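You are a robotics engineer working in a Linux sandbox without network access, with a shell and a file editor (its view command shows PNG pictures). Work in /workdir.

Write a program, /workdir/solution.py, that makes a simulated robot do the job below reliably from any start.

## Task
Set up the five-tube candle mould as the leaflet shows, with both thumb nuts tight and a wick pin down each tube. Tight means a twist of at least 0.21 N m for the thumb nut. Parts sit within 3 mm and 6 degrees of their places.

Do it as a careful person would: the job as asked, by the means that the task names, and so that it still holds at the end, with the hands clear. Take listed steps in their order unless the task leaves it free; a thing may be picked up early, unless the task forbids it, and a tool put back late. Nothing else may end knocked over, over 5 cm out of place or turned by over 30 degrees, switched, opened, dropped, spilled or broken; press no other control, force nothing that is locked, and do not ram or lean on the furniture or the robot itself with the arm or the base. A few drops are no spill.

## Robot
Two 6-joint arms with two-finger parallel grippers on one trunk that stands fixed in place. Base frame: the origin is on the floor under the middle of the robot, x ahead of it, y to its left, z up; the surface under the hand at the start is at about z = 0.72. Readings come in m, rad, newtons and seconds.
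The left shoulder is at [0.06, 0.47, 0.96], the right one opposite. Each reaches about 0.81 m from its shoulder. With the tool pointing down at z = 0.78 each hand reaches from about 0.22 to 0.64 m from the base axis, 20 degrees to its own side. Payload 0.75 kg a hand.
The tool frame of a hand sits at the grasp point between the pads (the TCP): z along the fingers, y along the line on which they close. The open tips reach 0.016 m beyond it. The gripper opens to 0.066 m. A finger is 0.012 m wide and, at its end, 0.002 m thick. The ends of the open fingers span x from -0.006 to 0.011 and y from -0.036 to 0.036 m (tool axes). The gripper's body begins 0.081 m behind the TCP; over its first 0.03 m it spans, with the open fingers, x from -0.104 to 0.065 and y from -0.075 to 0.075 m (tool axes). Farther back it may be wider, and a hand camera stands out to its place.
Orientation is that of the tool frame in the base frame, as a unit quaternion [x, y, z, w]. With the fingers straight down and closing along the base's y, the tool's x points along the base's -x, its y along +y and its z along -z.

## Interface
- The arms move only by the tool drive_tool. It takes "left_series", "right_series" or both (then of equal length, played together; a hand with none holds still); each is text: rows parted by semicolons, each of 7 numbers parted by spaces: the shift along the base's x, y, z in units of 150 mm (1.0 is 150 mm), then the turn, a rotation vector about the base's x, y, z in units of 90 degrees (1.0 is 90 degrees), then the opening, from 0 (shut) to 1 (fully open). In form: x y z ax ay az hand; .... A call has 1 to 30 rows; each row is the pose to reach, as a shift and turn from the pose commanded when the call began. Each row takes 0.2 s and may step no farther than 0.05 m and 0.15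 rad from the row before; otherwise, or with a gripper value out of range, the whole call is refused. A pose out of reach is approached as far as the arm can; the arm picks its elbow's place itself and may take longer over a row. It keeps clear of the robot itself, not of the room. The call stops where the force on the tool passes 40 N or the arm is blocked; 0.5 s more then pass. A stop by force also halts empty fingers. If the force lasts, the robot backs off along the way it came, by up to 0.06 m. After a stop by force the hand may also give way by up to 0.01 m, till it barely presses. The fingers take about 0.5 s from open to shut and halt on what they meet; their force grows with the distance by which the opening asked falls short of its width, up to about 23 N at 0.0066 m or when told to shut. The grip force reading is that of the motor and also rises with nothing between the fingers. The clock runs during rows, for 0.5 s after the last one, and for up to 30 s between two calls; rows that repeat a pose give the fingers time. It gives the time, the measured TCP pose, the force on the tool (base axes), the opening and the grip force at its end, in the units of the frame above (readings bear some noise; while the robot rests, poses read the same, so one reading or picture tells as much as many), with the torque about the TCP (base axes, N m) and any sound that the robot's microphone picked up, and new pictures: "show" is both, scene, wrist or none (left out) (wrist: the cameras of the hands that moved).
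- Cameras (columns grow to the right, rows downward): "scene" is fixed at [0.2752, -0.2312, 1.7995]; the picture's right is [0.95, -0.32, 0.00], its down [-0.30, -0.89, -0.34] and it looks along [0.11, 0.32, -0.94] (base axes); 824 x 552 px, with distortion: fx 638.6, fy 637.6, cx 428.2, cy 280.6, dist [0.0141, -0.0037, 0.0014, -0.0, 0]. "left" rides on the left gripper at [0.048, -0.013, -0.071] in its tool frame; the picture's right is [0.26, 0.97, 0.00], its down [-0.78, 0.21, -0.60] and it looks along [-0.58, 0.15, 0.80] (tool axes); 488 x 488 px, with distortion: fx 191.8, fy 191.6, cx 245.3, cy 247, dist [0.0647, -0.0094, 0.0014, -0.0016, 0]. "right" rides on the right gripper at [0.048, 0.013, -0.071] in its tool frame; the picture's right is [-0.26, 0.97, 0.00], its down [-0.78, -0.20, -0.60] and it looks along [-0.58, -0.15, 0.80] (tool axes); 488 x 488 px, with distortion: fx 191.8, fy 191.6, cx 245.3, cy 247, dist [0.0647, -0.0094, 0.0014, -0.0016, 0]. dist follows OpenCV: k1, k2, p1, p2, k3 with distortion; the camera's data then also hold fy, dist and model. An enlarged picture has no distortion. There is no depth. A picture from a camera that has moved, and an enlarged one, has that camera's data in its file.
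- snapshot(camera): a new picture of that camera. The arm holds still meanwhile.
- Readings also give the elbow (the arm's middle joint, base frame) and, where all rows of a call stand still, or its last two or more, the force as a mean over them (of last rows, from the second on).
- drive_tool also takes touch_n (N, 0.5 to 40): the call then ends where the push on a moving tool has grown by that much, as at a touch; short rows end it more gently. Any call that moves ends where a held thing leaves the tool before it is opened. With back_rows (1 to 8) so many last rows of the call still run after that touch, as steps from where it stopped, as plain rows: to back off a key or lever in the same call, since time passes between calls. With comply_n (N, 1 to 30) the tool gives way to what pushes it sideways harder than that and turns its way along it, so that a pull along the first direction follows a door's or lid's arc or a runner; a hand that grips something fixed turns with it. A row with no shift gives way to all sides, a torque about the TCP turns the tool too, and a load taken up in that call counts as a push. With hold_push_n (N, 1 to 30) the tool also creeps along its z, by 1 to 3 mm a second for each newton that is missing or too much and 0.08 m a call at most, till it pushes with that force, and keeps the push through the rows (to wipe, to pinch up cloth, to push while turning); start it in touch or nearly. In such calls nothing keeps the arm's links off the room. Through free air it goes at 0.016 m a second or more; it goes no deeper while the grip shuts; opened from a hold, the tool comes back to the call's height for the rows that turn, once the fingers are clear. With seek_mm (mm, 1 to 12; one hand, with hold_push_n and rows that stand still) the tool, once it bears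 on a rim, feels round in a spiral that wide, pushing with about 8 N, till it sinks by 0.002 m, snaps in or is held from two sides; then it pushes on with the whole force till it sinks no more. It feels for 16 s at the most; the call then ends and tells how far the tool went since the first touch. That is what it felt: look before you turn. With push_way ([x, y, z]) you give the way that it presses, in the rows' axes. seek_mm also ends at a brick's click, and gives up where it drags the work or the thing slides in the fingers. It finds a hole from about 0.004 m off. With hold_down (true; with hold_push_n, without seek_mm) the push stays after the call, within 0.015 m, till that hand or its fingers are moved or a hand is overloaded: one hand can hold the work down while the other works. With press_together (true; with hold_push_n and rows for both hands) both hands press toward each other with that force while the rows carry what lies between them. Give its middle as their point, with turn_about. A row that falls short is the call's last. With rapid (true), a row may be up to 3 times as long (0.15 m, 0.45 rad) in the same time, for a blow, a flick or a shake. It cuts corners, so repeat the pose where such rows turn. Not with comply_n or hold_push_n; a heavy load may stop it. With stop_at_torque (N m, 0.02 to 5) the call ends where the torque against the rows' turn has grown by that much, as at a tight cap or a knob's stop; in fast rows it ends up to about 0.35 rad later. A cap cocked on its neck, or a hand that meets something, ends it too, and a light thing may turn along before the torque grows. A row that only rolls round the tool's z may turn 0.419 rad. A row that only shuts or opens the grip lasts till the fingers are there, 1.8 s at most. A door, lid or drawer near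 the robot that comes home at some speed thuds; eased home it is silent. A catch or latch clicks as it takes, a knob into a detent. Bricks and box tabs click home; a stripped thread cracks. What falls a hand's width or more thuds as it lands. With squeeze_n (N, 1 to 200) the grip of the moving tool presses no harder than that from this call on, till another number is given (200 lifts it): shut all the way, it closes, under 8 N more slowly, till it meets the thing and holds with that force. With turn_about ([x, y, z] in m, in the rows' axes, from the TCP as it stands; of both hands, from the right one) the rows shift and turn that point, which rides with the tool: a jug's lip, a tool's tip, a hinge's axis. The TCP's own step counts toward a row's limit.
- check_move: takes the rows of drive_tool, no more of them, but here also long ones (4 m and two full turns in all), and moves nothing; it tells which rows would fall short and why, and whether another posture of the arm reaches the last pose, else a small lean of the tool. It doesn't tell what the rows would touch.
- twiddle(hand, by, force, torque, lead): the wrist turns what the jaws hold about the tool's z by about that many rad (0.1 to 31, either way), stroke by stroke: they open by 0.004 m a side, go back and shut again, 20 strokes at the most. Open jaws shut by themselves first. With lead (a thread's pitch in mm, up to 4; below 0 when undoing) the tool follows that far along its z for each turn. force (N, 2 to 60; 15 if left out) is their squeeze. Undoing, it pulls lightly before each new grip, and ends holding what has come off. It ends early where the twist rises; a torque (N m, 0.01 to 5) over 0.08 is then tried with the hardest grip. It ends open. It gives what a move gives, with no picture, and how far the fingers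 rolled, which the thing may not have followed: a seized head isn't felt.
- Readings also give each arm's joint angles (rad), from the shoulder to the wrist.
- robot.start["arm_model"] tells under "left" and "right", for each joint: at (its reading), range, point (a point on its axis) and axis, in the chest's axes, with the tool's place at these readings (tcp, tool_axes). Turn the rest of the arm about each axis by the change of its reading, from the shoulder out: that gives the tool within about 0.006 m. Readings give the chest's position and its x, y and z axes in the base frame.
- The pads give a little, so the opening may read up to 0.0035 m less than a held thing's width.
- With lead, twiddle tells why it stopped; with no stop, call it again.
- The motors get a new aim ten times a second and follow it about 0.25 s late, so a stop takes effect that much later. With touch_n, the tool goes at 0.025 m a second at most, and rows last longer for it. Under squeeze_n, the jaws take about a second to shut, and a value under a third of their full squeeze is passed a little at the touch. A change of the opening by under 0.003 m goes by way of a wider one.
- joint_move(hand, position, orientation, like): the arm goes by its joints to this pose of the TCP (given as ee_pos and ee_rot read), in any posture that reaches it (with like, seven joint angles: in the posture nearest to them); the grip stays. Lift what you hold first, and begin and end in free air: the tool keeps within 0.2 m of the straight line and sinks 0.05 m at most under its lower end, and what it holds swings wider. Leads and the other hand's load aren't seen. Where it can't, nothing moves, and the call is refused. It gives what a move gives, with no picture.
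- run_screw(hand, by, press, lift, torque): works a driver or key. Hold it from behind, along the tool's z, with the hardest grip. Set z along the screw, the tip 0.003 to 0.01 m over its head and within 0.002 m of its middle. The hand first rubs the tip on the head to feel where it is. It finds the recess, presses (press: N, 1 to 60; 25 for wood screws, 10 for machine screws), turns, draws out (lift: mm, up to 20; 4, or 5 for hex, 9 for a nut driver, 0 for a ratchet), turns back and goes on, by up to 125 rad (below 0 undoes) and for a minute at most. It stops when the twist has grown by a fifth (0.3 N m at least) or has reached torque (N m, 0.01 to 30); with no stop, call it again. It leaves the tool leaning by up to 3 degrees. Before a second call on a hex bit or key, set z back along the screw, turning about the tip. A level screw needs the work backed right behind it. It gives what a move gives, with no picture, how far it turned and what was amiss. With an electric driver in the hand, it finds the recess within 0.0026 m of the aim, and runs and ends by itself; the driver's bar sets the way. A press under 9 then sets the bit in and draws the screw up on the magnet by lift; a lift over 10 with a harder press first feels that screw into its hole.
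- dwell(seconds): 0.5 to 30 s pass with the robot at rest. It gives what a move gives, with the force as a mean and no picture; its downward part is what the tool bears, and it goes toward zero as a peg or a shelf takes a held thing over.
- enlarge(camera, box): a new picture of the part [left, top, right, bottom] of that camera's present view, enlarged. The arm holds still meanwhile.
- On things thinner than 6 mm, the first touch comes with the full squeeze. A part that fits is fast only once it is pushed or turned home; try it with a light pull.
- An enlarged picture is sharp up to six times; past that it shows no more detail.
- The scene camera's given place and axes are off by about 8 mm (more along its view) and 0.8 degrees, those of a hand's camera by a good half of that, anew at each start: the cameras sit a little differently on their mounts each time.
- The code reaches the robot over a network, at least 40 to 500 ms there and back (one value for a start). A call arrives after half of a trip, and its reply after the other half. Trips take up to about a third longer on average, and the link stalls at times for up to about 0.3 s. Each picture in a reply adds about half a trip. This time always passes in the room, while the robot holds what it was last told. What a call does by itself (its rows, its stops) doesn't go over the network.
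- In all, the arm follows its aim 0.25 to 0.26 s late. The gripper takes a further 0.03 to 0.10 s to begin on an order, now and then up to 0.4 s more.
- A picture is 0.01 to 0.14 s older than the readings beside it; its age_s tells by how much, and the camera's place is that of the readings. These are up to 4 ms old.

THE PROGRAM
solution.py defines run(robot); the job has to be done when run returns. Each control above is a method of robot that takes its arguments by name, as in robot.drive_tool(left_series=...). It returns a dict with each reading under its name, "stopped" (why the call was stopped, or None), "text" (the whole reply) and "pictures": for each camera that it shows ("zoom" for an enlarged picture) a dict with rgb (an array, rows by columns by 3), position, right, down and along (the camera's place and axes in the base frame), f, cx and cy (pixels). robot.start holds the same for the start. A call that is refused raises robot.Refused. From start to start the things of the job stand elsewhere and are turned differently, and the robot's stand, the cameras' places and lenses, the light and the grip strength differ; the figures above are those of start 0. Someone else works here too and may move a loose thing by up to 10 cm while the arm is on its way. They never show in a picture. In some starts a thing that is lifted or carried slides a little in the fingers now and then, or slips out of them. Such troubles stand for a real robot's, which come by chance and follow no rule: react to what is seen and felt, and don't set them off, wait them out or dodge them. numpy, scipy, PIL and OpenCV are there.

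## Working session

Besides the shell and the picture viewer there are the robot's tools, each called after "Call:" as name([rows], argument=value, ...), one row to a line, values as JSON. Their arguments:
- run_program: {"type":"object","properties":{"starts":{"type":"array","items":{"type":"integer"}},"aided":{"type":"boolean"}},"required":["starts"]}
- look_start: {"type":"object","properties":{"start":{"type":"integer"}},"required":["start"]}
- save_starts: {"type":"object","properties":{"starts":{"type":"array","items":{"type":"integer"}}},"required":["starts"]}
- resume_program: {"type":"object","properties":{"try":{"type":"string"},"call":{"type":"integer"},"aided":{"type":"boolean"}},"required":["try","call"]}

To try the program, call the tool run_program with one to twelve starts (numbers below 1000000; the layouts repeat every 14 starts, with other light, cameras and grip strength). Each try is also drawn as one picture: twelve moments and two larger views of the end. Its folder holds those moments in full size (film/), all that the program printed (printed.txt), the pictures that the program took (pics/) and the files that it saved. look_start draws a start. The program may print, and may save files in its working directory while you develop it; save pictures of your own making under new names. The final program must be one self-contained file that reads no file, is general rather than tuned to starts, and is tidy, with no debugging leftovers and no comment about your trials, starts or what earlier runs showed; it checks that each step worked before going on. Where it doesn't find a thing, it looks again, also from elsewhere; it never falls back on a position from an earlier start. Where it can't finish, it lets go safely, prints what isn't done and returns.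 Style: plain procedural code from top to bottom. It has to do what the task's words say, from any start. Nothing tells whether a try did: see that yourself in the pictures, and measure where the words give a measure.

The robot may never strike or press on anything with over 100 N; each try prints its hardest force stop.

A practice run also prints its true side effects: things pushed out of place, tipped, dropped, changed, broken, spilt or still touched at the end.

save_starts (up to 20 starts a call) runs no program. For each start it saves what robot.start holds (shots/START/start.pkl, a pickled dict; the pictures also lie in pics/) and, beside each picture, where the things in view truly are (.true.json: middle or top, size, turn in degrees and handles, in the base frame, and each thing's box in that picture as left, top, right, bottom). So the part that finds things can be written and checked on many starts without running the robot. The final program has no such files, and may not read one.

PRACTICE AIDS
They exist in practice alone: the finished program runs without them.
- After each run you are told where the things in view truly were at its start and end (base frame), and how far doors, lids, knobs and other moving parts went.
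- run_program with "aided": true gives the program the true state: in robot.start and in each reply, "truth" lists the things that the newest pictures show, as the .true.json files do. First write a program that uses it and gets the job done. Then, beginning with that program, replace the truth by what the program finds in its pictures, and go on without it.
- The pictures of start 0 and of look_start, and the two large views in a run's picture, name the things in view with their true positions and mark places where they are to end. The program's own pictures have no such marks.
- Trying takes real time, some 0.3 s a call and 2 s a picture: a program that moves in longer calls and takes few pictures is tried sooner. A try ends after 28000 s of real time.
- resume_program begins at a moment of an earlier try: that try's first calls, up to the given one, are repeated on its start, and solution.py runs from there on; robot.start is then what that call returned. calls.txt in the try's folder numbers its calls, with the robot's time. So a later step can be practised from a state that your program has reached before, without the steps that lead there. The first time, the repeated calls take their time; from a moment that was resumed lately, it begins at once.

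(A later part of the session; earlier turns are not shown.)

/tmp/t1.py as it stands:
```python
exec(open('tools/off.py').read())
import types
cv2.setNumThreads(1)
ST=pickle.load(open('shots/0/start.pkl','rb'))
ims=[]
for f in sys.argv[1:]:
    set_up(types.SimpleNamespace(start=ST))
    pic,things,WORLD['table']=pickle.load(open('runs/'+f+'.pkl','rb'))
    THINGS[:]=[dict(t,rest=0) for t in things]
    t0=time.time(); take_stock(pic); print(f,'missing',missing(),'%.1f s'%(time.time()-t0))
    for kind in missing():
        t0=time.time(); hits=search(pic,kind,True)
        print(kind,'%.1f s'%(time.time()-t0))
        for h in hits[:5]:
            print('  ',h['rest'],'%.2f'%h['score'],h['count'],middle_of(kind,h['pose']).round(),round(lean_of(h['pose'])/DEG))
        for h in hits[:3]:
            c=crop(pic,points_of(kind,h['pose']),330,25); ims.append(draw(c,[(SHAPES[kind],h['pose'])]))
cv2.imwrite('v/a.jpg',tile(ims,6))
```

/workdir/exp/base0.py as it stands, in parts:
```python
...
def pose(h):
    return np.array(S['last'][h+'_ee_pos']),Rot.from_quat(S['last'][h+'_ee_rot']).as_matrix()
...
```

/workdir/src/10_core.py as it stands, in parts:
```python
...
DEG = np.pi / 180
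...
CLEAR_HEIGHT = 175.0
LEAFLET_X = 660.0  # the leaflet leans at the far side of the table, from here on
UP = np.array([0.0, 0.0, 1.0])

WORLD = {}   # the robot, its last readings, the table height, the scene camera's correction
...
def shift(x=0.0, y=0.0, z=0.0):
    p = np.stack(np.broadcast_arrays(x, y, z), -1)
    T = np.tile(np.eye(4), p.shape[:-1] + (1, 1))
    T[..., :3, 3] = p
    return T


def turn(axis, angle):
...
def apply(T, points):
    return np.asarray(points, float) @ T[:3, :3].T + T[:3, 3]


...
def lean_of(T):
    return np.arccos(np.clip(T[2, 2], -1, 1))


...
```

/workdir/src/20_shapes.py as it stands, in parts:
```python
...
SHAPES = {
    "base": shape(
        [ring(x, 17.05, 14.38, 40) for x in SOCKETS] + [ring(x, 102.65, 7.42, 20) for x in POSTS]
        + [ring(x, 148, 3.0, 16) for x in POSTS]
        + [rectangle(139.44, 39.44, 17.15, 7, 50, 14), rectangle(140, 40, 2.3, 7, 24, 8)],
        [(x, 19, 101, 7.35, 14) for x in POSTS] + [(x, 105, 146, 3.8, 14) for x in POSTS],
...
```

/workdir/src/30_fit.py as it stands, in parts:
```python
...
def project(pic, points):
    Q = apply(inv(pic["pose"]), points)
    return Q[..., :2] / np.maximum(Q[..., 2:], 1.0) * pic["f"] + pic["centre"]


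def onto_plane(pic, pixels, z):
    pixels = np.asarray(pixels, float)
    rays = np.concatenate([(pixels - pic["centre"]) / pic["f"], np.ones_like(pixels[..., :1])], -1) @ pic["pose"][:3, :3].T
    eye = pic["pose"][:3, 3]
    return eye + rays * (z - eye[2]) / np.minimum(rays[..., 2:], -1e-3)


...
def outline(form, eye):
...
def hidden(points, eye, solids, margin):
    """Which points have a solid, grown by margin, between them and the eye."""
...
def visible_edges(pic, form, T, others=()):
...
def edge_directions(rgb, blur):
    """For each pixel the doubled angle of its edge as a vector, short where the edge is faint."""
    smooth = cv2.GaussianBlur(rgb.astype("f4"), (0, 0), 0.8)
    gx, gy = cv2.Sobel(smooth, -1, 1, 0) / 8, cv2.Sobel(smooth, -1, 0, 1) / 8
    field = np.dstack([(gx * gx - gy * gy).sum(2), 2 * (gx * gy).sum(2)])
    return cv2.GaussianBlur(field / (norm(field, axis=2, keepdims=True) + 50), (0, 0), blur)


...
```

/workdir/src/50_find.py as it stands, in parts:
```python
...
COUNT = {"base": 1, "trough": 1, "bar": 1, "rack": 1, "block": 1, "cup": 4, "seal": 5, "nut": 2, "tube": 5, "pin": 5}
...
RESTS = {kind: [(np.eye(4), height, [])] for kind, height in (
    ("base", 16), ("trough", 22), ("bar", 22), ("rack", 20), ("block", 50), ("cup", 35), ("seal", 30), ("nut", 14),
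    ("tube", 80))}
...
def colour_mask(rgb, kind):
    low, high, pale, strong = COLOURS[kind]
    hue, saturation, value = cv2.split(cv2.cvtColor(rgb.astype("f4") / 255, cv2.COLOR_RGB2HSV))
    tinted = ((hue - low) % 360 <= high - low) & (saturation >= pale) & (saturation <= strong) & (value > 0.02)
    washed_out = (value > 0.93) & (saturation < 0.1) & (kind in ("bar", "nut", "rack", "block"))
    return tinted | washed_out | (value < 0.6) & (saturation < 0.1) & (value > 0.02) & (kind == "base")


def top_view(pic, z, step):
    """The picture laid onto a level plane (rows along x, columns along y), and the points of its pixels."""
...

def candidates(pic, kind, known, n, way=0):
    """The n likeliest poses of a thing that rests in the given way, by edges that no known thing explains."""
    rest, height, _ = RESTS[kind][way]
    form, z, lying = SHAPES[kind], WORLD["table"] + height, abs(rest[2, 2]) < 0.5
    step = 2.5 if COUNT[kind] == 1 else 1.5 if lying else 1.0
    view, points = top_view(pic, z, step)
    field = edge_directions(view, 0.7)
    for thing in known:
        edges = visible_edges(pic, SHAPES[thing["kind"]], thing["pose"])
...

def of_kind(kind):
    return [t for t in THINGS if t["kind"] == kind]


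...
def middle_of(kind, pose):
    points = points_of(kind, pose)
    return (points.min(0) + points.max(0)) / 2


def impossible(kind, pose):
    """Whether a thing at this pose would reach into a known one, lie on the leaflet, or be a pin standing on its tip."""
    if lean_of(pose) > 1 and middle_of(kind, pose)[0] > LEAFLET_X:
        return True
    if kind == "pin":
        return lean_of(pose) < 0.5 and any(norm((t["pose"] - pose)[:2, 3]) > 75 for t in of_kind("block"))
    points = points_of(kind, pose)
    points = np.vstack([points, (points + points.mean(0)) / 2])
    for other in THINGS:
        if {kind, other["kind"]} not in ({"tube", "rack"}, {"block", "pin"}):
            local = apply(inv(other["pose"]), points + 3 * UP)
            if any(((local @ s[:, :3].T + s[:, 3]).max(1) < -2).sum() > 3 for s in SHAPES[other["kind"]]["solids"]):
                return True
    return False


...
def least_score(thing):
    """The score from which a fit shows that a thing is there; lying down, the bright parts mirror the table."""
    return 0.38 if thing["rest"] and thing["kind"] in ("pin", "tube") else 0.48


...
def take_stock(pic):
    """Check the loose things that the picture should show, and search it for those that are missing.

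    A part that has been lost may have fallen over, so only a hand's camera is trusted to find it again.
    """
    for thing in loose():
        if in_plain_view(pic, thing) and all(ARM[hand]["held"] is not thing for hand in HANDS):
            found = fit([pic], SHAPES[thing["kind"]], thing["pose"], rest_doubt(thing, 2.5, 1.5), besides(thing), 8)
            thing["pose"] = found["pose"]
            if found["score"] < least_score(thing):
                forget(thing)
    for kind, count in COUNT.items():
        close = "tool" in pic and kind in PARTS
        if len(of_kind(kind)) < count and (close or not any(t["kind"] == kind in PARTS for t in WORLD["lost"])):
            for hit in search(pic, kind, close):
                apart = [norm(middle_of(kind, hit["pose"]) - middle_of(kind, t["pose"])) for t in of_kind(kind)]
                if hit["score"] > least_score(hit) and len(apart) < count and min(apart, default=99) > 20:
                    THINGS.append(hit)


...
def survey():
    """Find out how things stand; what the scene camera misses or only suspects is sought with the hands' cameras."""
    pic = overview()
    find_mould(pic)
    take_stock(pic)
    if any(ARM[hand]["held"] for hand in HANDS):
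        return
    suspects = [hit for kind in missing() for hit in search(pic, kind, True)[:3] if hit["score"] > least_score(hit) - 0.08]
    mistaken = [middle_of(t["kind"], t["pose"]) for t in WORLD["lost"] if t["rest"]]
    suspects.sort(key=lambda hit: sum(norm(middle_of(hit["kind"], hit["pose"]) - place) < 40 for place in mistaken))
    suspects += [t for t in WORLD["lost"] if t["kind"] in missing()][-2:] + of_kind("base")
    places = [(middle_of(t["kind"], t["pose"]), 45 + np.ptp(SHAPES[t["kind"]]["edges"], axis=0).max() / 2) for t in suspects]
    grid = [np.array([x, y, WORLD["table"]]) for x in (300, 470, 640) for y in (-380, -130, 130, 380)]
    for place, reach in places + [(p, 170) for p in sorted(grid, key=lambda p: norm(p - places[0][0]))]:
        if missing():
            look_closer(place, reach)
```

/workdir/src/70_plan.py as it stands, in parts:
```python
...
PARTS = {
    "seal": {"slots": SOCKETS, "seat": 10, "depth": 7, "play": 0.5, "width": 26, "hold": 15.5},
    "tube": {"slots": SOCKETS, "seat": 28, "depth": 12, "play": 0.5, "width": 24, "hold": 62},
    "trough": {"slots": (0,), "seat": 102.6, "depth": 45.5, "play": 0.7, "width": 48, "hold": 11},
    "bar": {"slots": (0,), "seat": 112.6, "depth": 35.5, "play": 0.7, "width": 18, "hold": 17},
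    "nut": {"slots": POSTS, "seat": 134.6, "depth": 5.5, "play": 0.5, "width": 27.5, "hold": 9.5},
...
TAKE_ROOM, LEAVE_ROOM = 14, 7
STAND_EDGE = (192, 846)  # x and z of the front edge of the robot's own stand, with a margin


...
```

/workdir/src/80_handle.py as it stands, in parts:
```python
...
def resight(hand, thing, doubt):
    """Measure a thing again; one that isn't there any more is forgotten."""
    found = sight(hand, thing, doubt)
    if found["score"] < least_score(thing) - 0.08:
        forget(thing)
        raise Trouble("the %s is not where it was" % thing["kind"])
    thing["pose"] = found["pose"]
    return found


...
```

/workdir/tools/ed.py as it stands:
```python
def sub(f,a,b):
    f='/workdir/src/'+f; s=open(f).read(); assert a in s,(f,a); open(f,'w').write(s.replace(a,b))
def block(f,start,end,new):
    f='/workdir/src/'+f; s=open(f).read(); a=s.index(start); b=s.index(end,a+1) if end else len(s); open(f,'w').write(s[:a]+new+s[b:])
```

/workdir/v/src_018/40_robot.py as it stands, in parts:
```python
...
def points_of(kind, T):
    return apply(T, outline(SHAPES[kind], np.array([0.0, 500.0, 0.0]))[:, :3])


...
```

View /workdir/v/a.jpg

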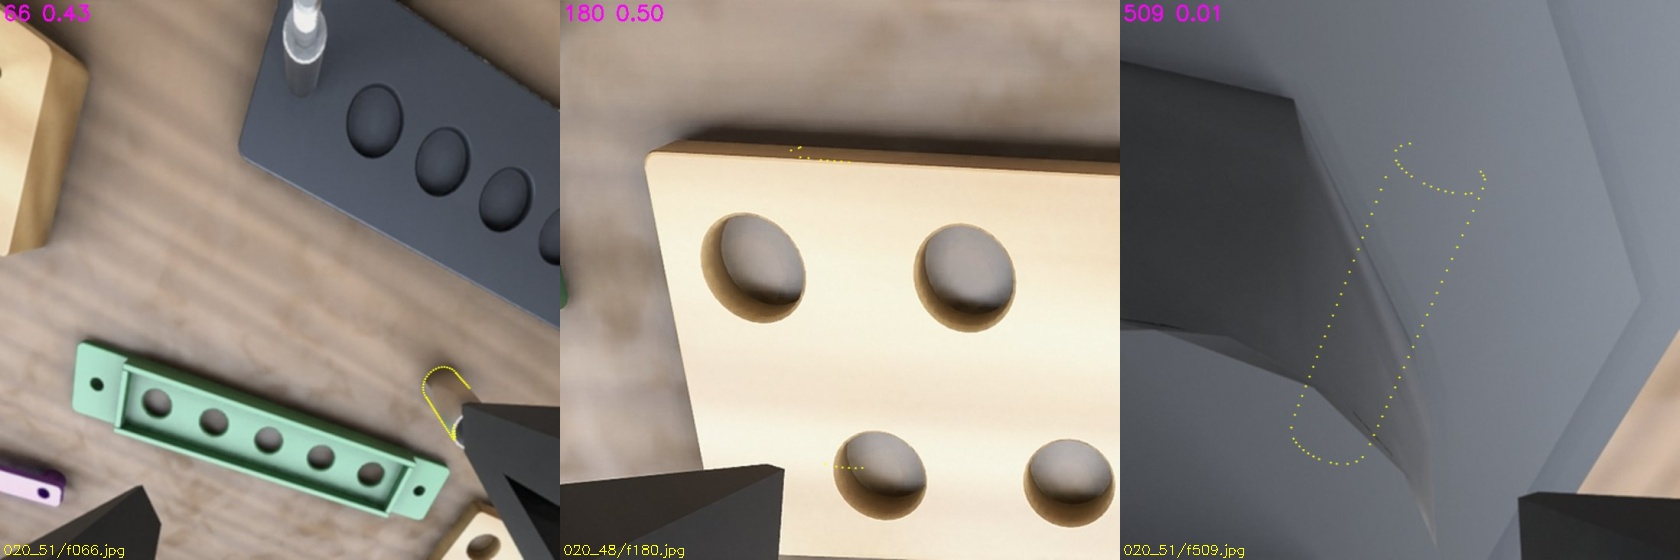

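```bash
cd /workdir && cat > /tmp/e.py <<'EOF'
exec(open('tools/ed.py').read())
F='50_find.py'
block(F,'def candidates(','def of_kind(','''def template(kind, T, eye, step):
    """Kernels for the edge directions and the coloured area of a thing, as seen on the level plane through the origin."""
    form, local_eye = SHAPES[kind], apply(inv(T), eye)
    flatten = np.vstack([np.eye(2), -eye[:2] / eye[2]])
    edges = outline(form, local_eye)
    if lean_of(T) > 1:
        edges = edges[~hidden(edges[:, :3], local_eye, form["solids"], -0.15)]
        edges = edges[np.unique(apply(T, edges[:, :3]) @ flatten // 2, axis=0, return_index=True)[1]]
    else:
        edges = edges[np.abs(apply(T, edges[:, :3])[:, 2] - 4.25) < 9.75]
    cells = (apply(T, edges[:, :3]) @ flatten / step).round().astype("i4")
    half = np.abs(cells).max() + 1
    cells += half
    angles = 2 * np.arctan2(*(edges[:, 3:] @ T[:3, :3].T @ flatten).T[::-1])
    kernel = np.zeros((3, 2 * half + 1, 2 * half + 1), "f4")
    np.add.at(kernel[0], tuple(cells.T), np.cos(angles) / len(cells))
    np.add.at(kernel[1], tuple(cells.T), -np.sin(angles) / len(cells))
    coloured = edges[:, 2] > (100 if kind == "pin" else -1)
    cv2.fillConvexPoly(kernel[2], cv2.convexHull(cells[coloured, ::-1].copy()), 1)
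    return kernel


def candidates(pic, kind, known, n, way=0):
    """The n likeliest poses of a thing that rests in the given way, by edges that no known thing explains."""
    rest, height, _ = RESTS[kind][way]
    z, lying = WORLD["table"] + height, abs(rest[2, 2]) < 0.5
    step = 2.5 if COUNT[kind] == 1 else 1.5 if lying else 1.0
    view, points = top_view(pic, z, step)
    field = edge_directions(view, 0.7)
    for thing in known:
        edges = visible_edges(pic, SHAPES[thing["kind"]], thing["pose"])
        ends = np.stack([apply(thing["pose"], edges[:, :3] + s * edges[:, 3:]) for s in (-2, 2)], 1)
        cells = (onto_plane(pic, project(pic, ends), z) - points[0, 0])[..., 1::-1] / step
        cv2.polylines(field, list(cells.round().astype("i4")), False, (0, 0), 2)
    eye = pic["pose"][:3, 3] - points.mean((0, 1)) if way else np.array([0.01, 0.01, 1000.0])
    if lying or kind in ("rack", "block"):
        yaws = np.arange(0, 360, 4)
    else:
        yaws = np.arange(0, 180, 2) if COUNT[kind] == 1 else [0]
    colour = colour_mask(view, kind).astype("f4")
    best, best_yaw = np.full(colour.shape, -1, "f4"), np.zeros(colour.shape)
    for yaw in np.multiply(yaws, DEG):
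        kernel = template(kind, shift(z=-height) @ turn("z", yaw) @ rest, eye, step)
        share = cv2.filter2D(colour, -1, kernel[2] / kernel[2].sum())
        votes = sum(cv2.filter2D(field[..., i], -1, kernel[i]) for i in (0, 1)) * np.minimum(0.3 + 1.4 * share, 1)
        best_yaw[votes > best] = yaw
        best = np.maximum(best, votes)
    on_table = (points[..., 0] > STAND_EDGE[0] - 12) & (points[..., 0] < LEAFLET_X + (0 if way else 140))
    peaks = np.argwhere((best == maximum_filter(best, 15)) & (best > 0.25) & on_table)
    peaks = sorted(map(tuple, peaks), key=lambda p: -best[p])[:n]
    return [shift(*points[p][:2], WORLD["table"]) @ turn("z", best_yaw[p]) @ rest for p in peaks]


''')
block(F,'def impossible(','    points = points_of(kind, pose)\n    points = np.vstack','''def impossible(kind, pose):
    """Whether a thing at this pose would reach into a known one, be a drawing in the leaflet, or a pin on its tip."""
    if kind in PARTS and pose[0, 3] > LEAFLET_X + 70 and abs(pose[1, 3]) < 260:
        return True
    if kind == "pin":
        return lean_of(pose) < 0.5 and any(norm((t["pose"] - pose)[:2, 3]) > 75 for t in of_kind("block"))
''')
sub(F,'''if {kind, other["kind"]} not in (''','''if lean_of(pose) > 1 or {kind, other["kind"]} not in (''')
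sub(F,'''if found["score"] < least_score(thing):
                forget''','''if found["score"] < least_score(thing) - 0.15 * ("tool" in pic):
                forget''')
sub(F,'''if hit["score"] > least_score(hit) - 0.08]''','''if hit["score"] > 0.25]''')
sub('70_plan.py','''STAND_EDGE = (192, 846)  # x and z of the front edge of the robot's own stand, with a margin
''','')
sub('10_core.py','''LEAFLET_X = 660.0  # the leaflet leans at the far side of the table, from here on
''','''LEAFLET_X = 660.0        # the leaflet leans at the far side of the table, from here on
STAND_EDGE = (192, 846)  # x and z of the front edge of the robot's own stand, with a margin
''')
sub('80_handle.py','''    if found["score"] < least_score(thing) - 0.08:''','''    if found["score"] < least_score(thing) - 0.08 or found["count"] < 25:''')
EOF
python3 /tmp/e.py; for r in runs/018_*; do tools/lg.sh $(basename $r) | grep -A2 ">take" | grep fit; done | awk '{print $8}' | sort -n | head -4 | tr '\n' ' '; f() { ls runs/020_start$1 | grep 'o0.*pkl' | sed -n $2p | cut -c1-5; }; python3 /tmp/t1.py 020_start43/$(f 43 2) 020_start44/$(f 44 3) 020_start51/$(f 51 2) 020_start48/$(f 48 2) 018_start30/o1576 | awk '/^[a-z0]/{n=0} n++<4'
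```

```text
54 54 54 54 020_start43/o0081 missing ['nut'] 1.4 s
nut 4.8 s
   1 0.42 40 [ 270. -231.  734.] 90
   0 0.14 107 [358. 131. 861.] 0
   0 0.12 103 [ 323. -107.  862.] 0
020_start44/o0168 missing ['nut'] 1.5 s
nut 5.0 s
   2 0.32 74 [264. -11. 727.] 180
   0 0.31 111 [276.  -9. 727.] 0
   0 0.30 111 [263. -11. 727.] 0
020_start51/o0087 missing ['nut'] 1.9 s
nut 4.8 s
   0 0.26 110 [ 288. -312.  727.] 0
   1 0.21 49 [650. 581. 734.] 90
   1 0.21 45 [ 284. -313.  733.] 90
020_start48/o0104 missing ['tube', 'nut'] 2.0 s
tube 5.5 s
   1 0.45 74 [402. -80. 734.] 89
   0 0.21 150 [449.  34. 789.] 3
   0 0.20 151 [452. 114. 789.] 3
nut 4.8 s
   1 0.41 47 [384. -65. 735.] 89
   0 0.31 112 [255. 113. 728.] 0
   1 0.25 42 [427. -94. 735.] 90
018_start30/o1576 missing ['pin'] 0.7 s
pin 6.0 s
   1 0.78 16 [ 537. -604.  727.] 88
   1 0.68 55 [393. 195. 726.] 87
   0 0.29 74 [308. 170. 835.] 0
```

View /workdir/v/a.jpg

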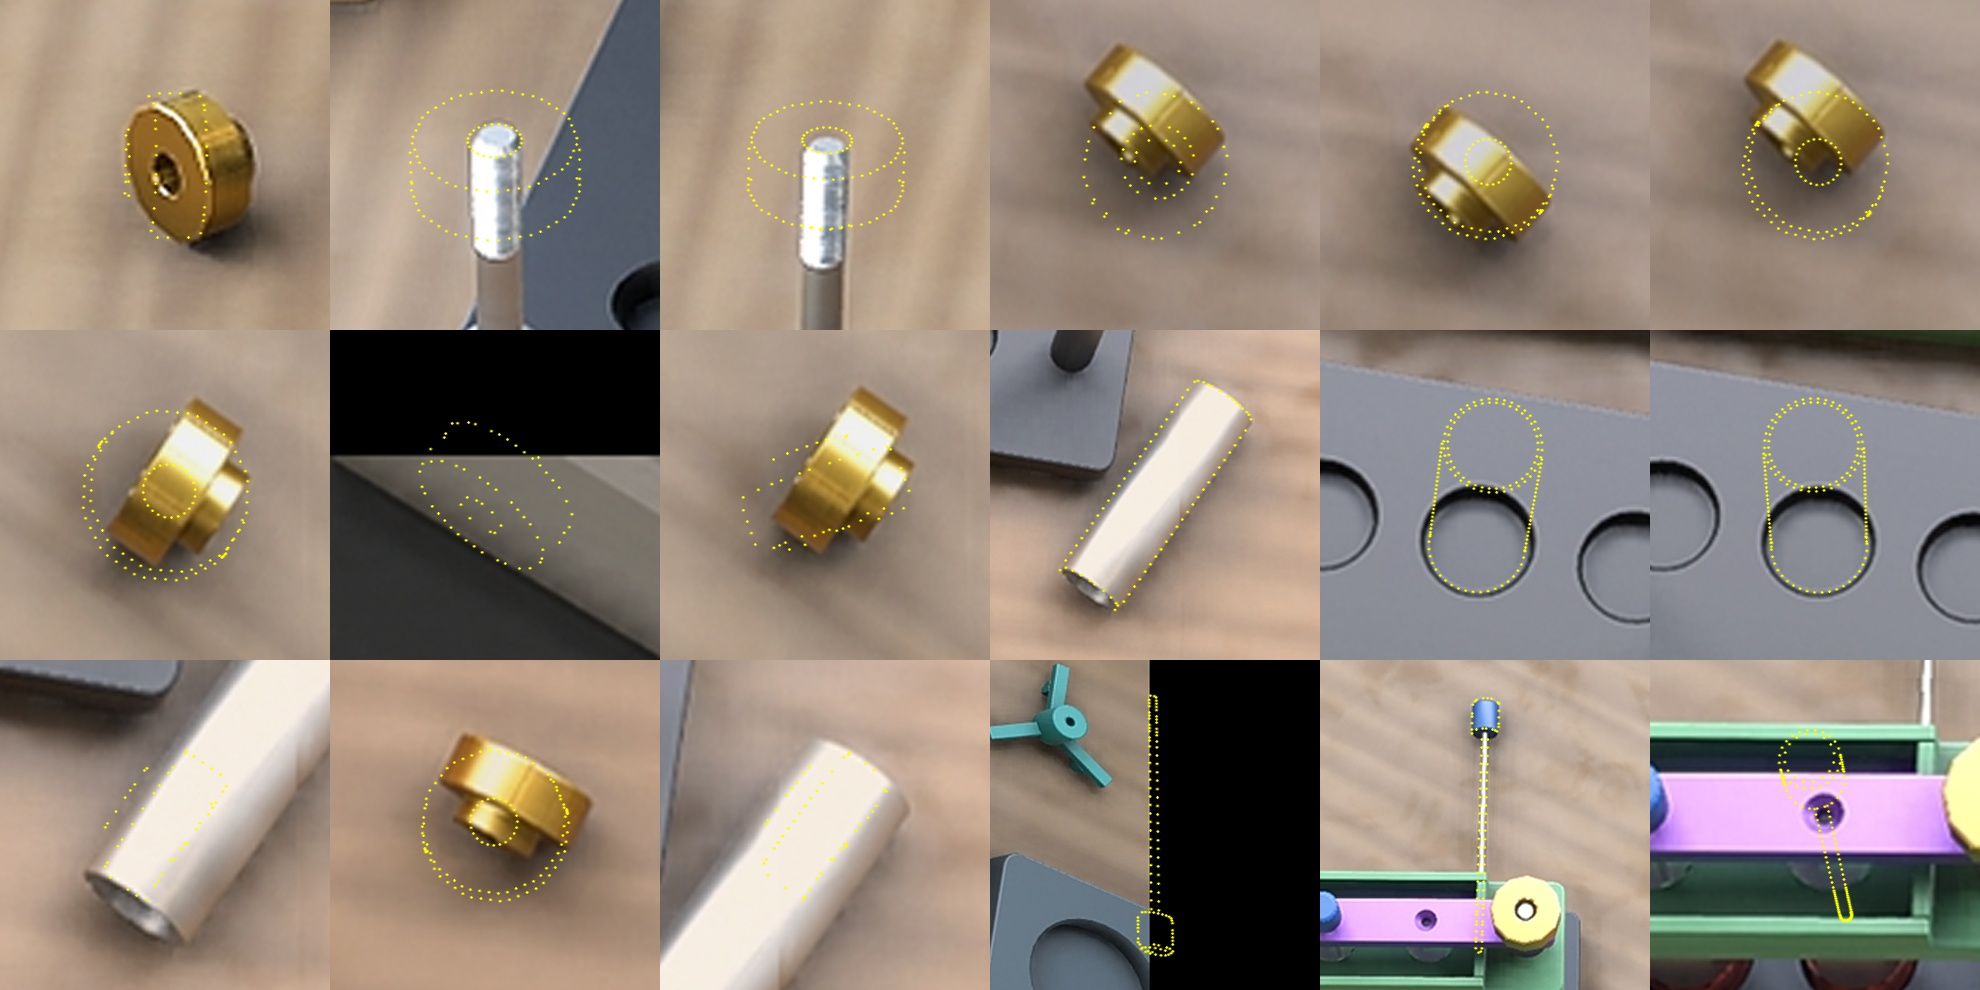

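```bash
cd /workdir; wc src/*.py; ls
```

```text
  139   767  4889 src/10_core.py
  140  1151  6926 src/20_shapes.py
  167  1218  8703 src/30_fit.py
  148   742  6615 src/40_robot.py
  219  1273  9317 src/45_move.py
  286  1917 14293 src/50_find.py
   97   655  5054 src/60_calibrate.py
  291  2276 16891 src/70_plan.py
  381  2176 17146 src/80_handle.py
  135   593  5346 src/90_run.py
 2003 12768 95180 total
__pycache__
build.sh
exp
pics
runs
shots
solution.py
src
start0
tools
v
```

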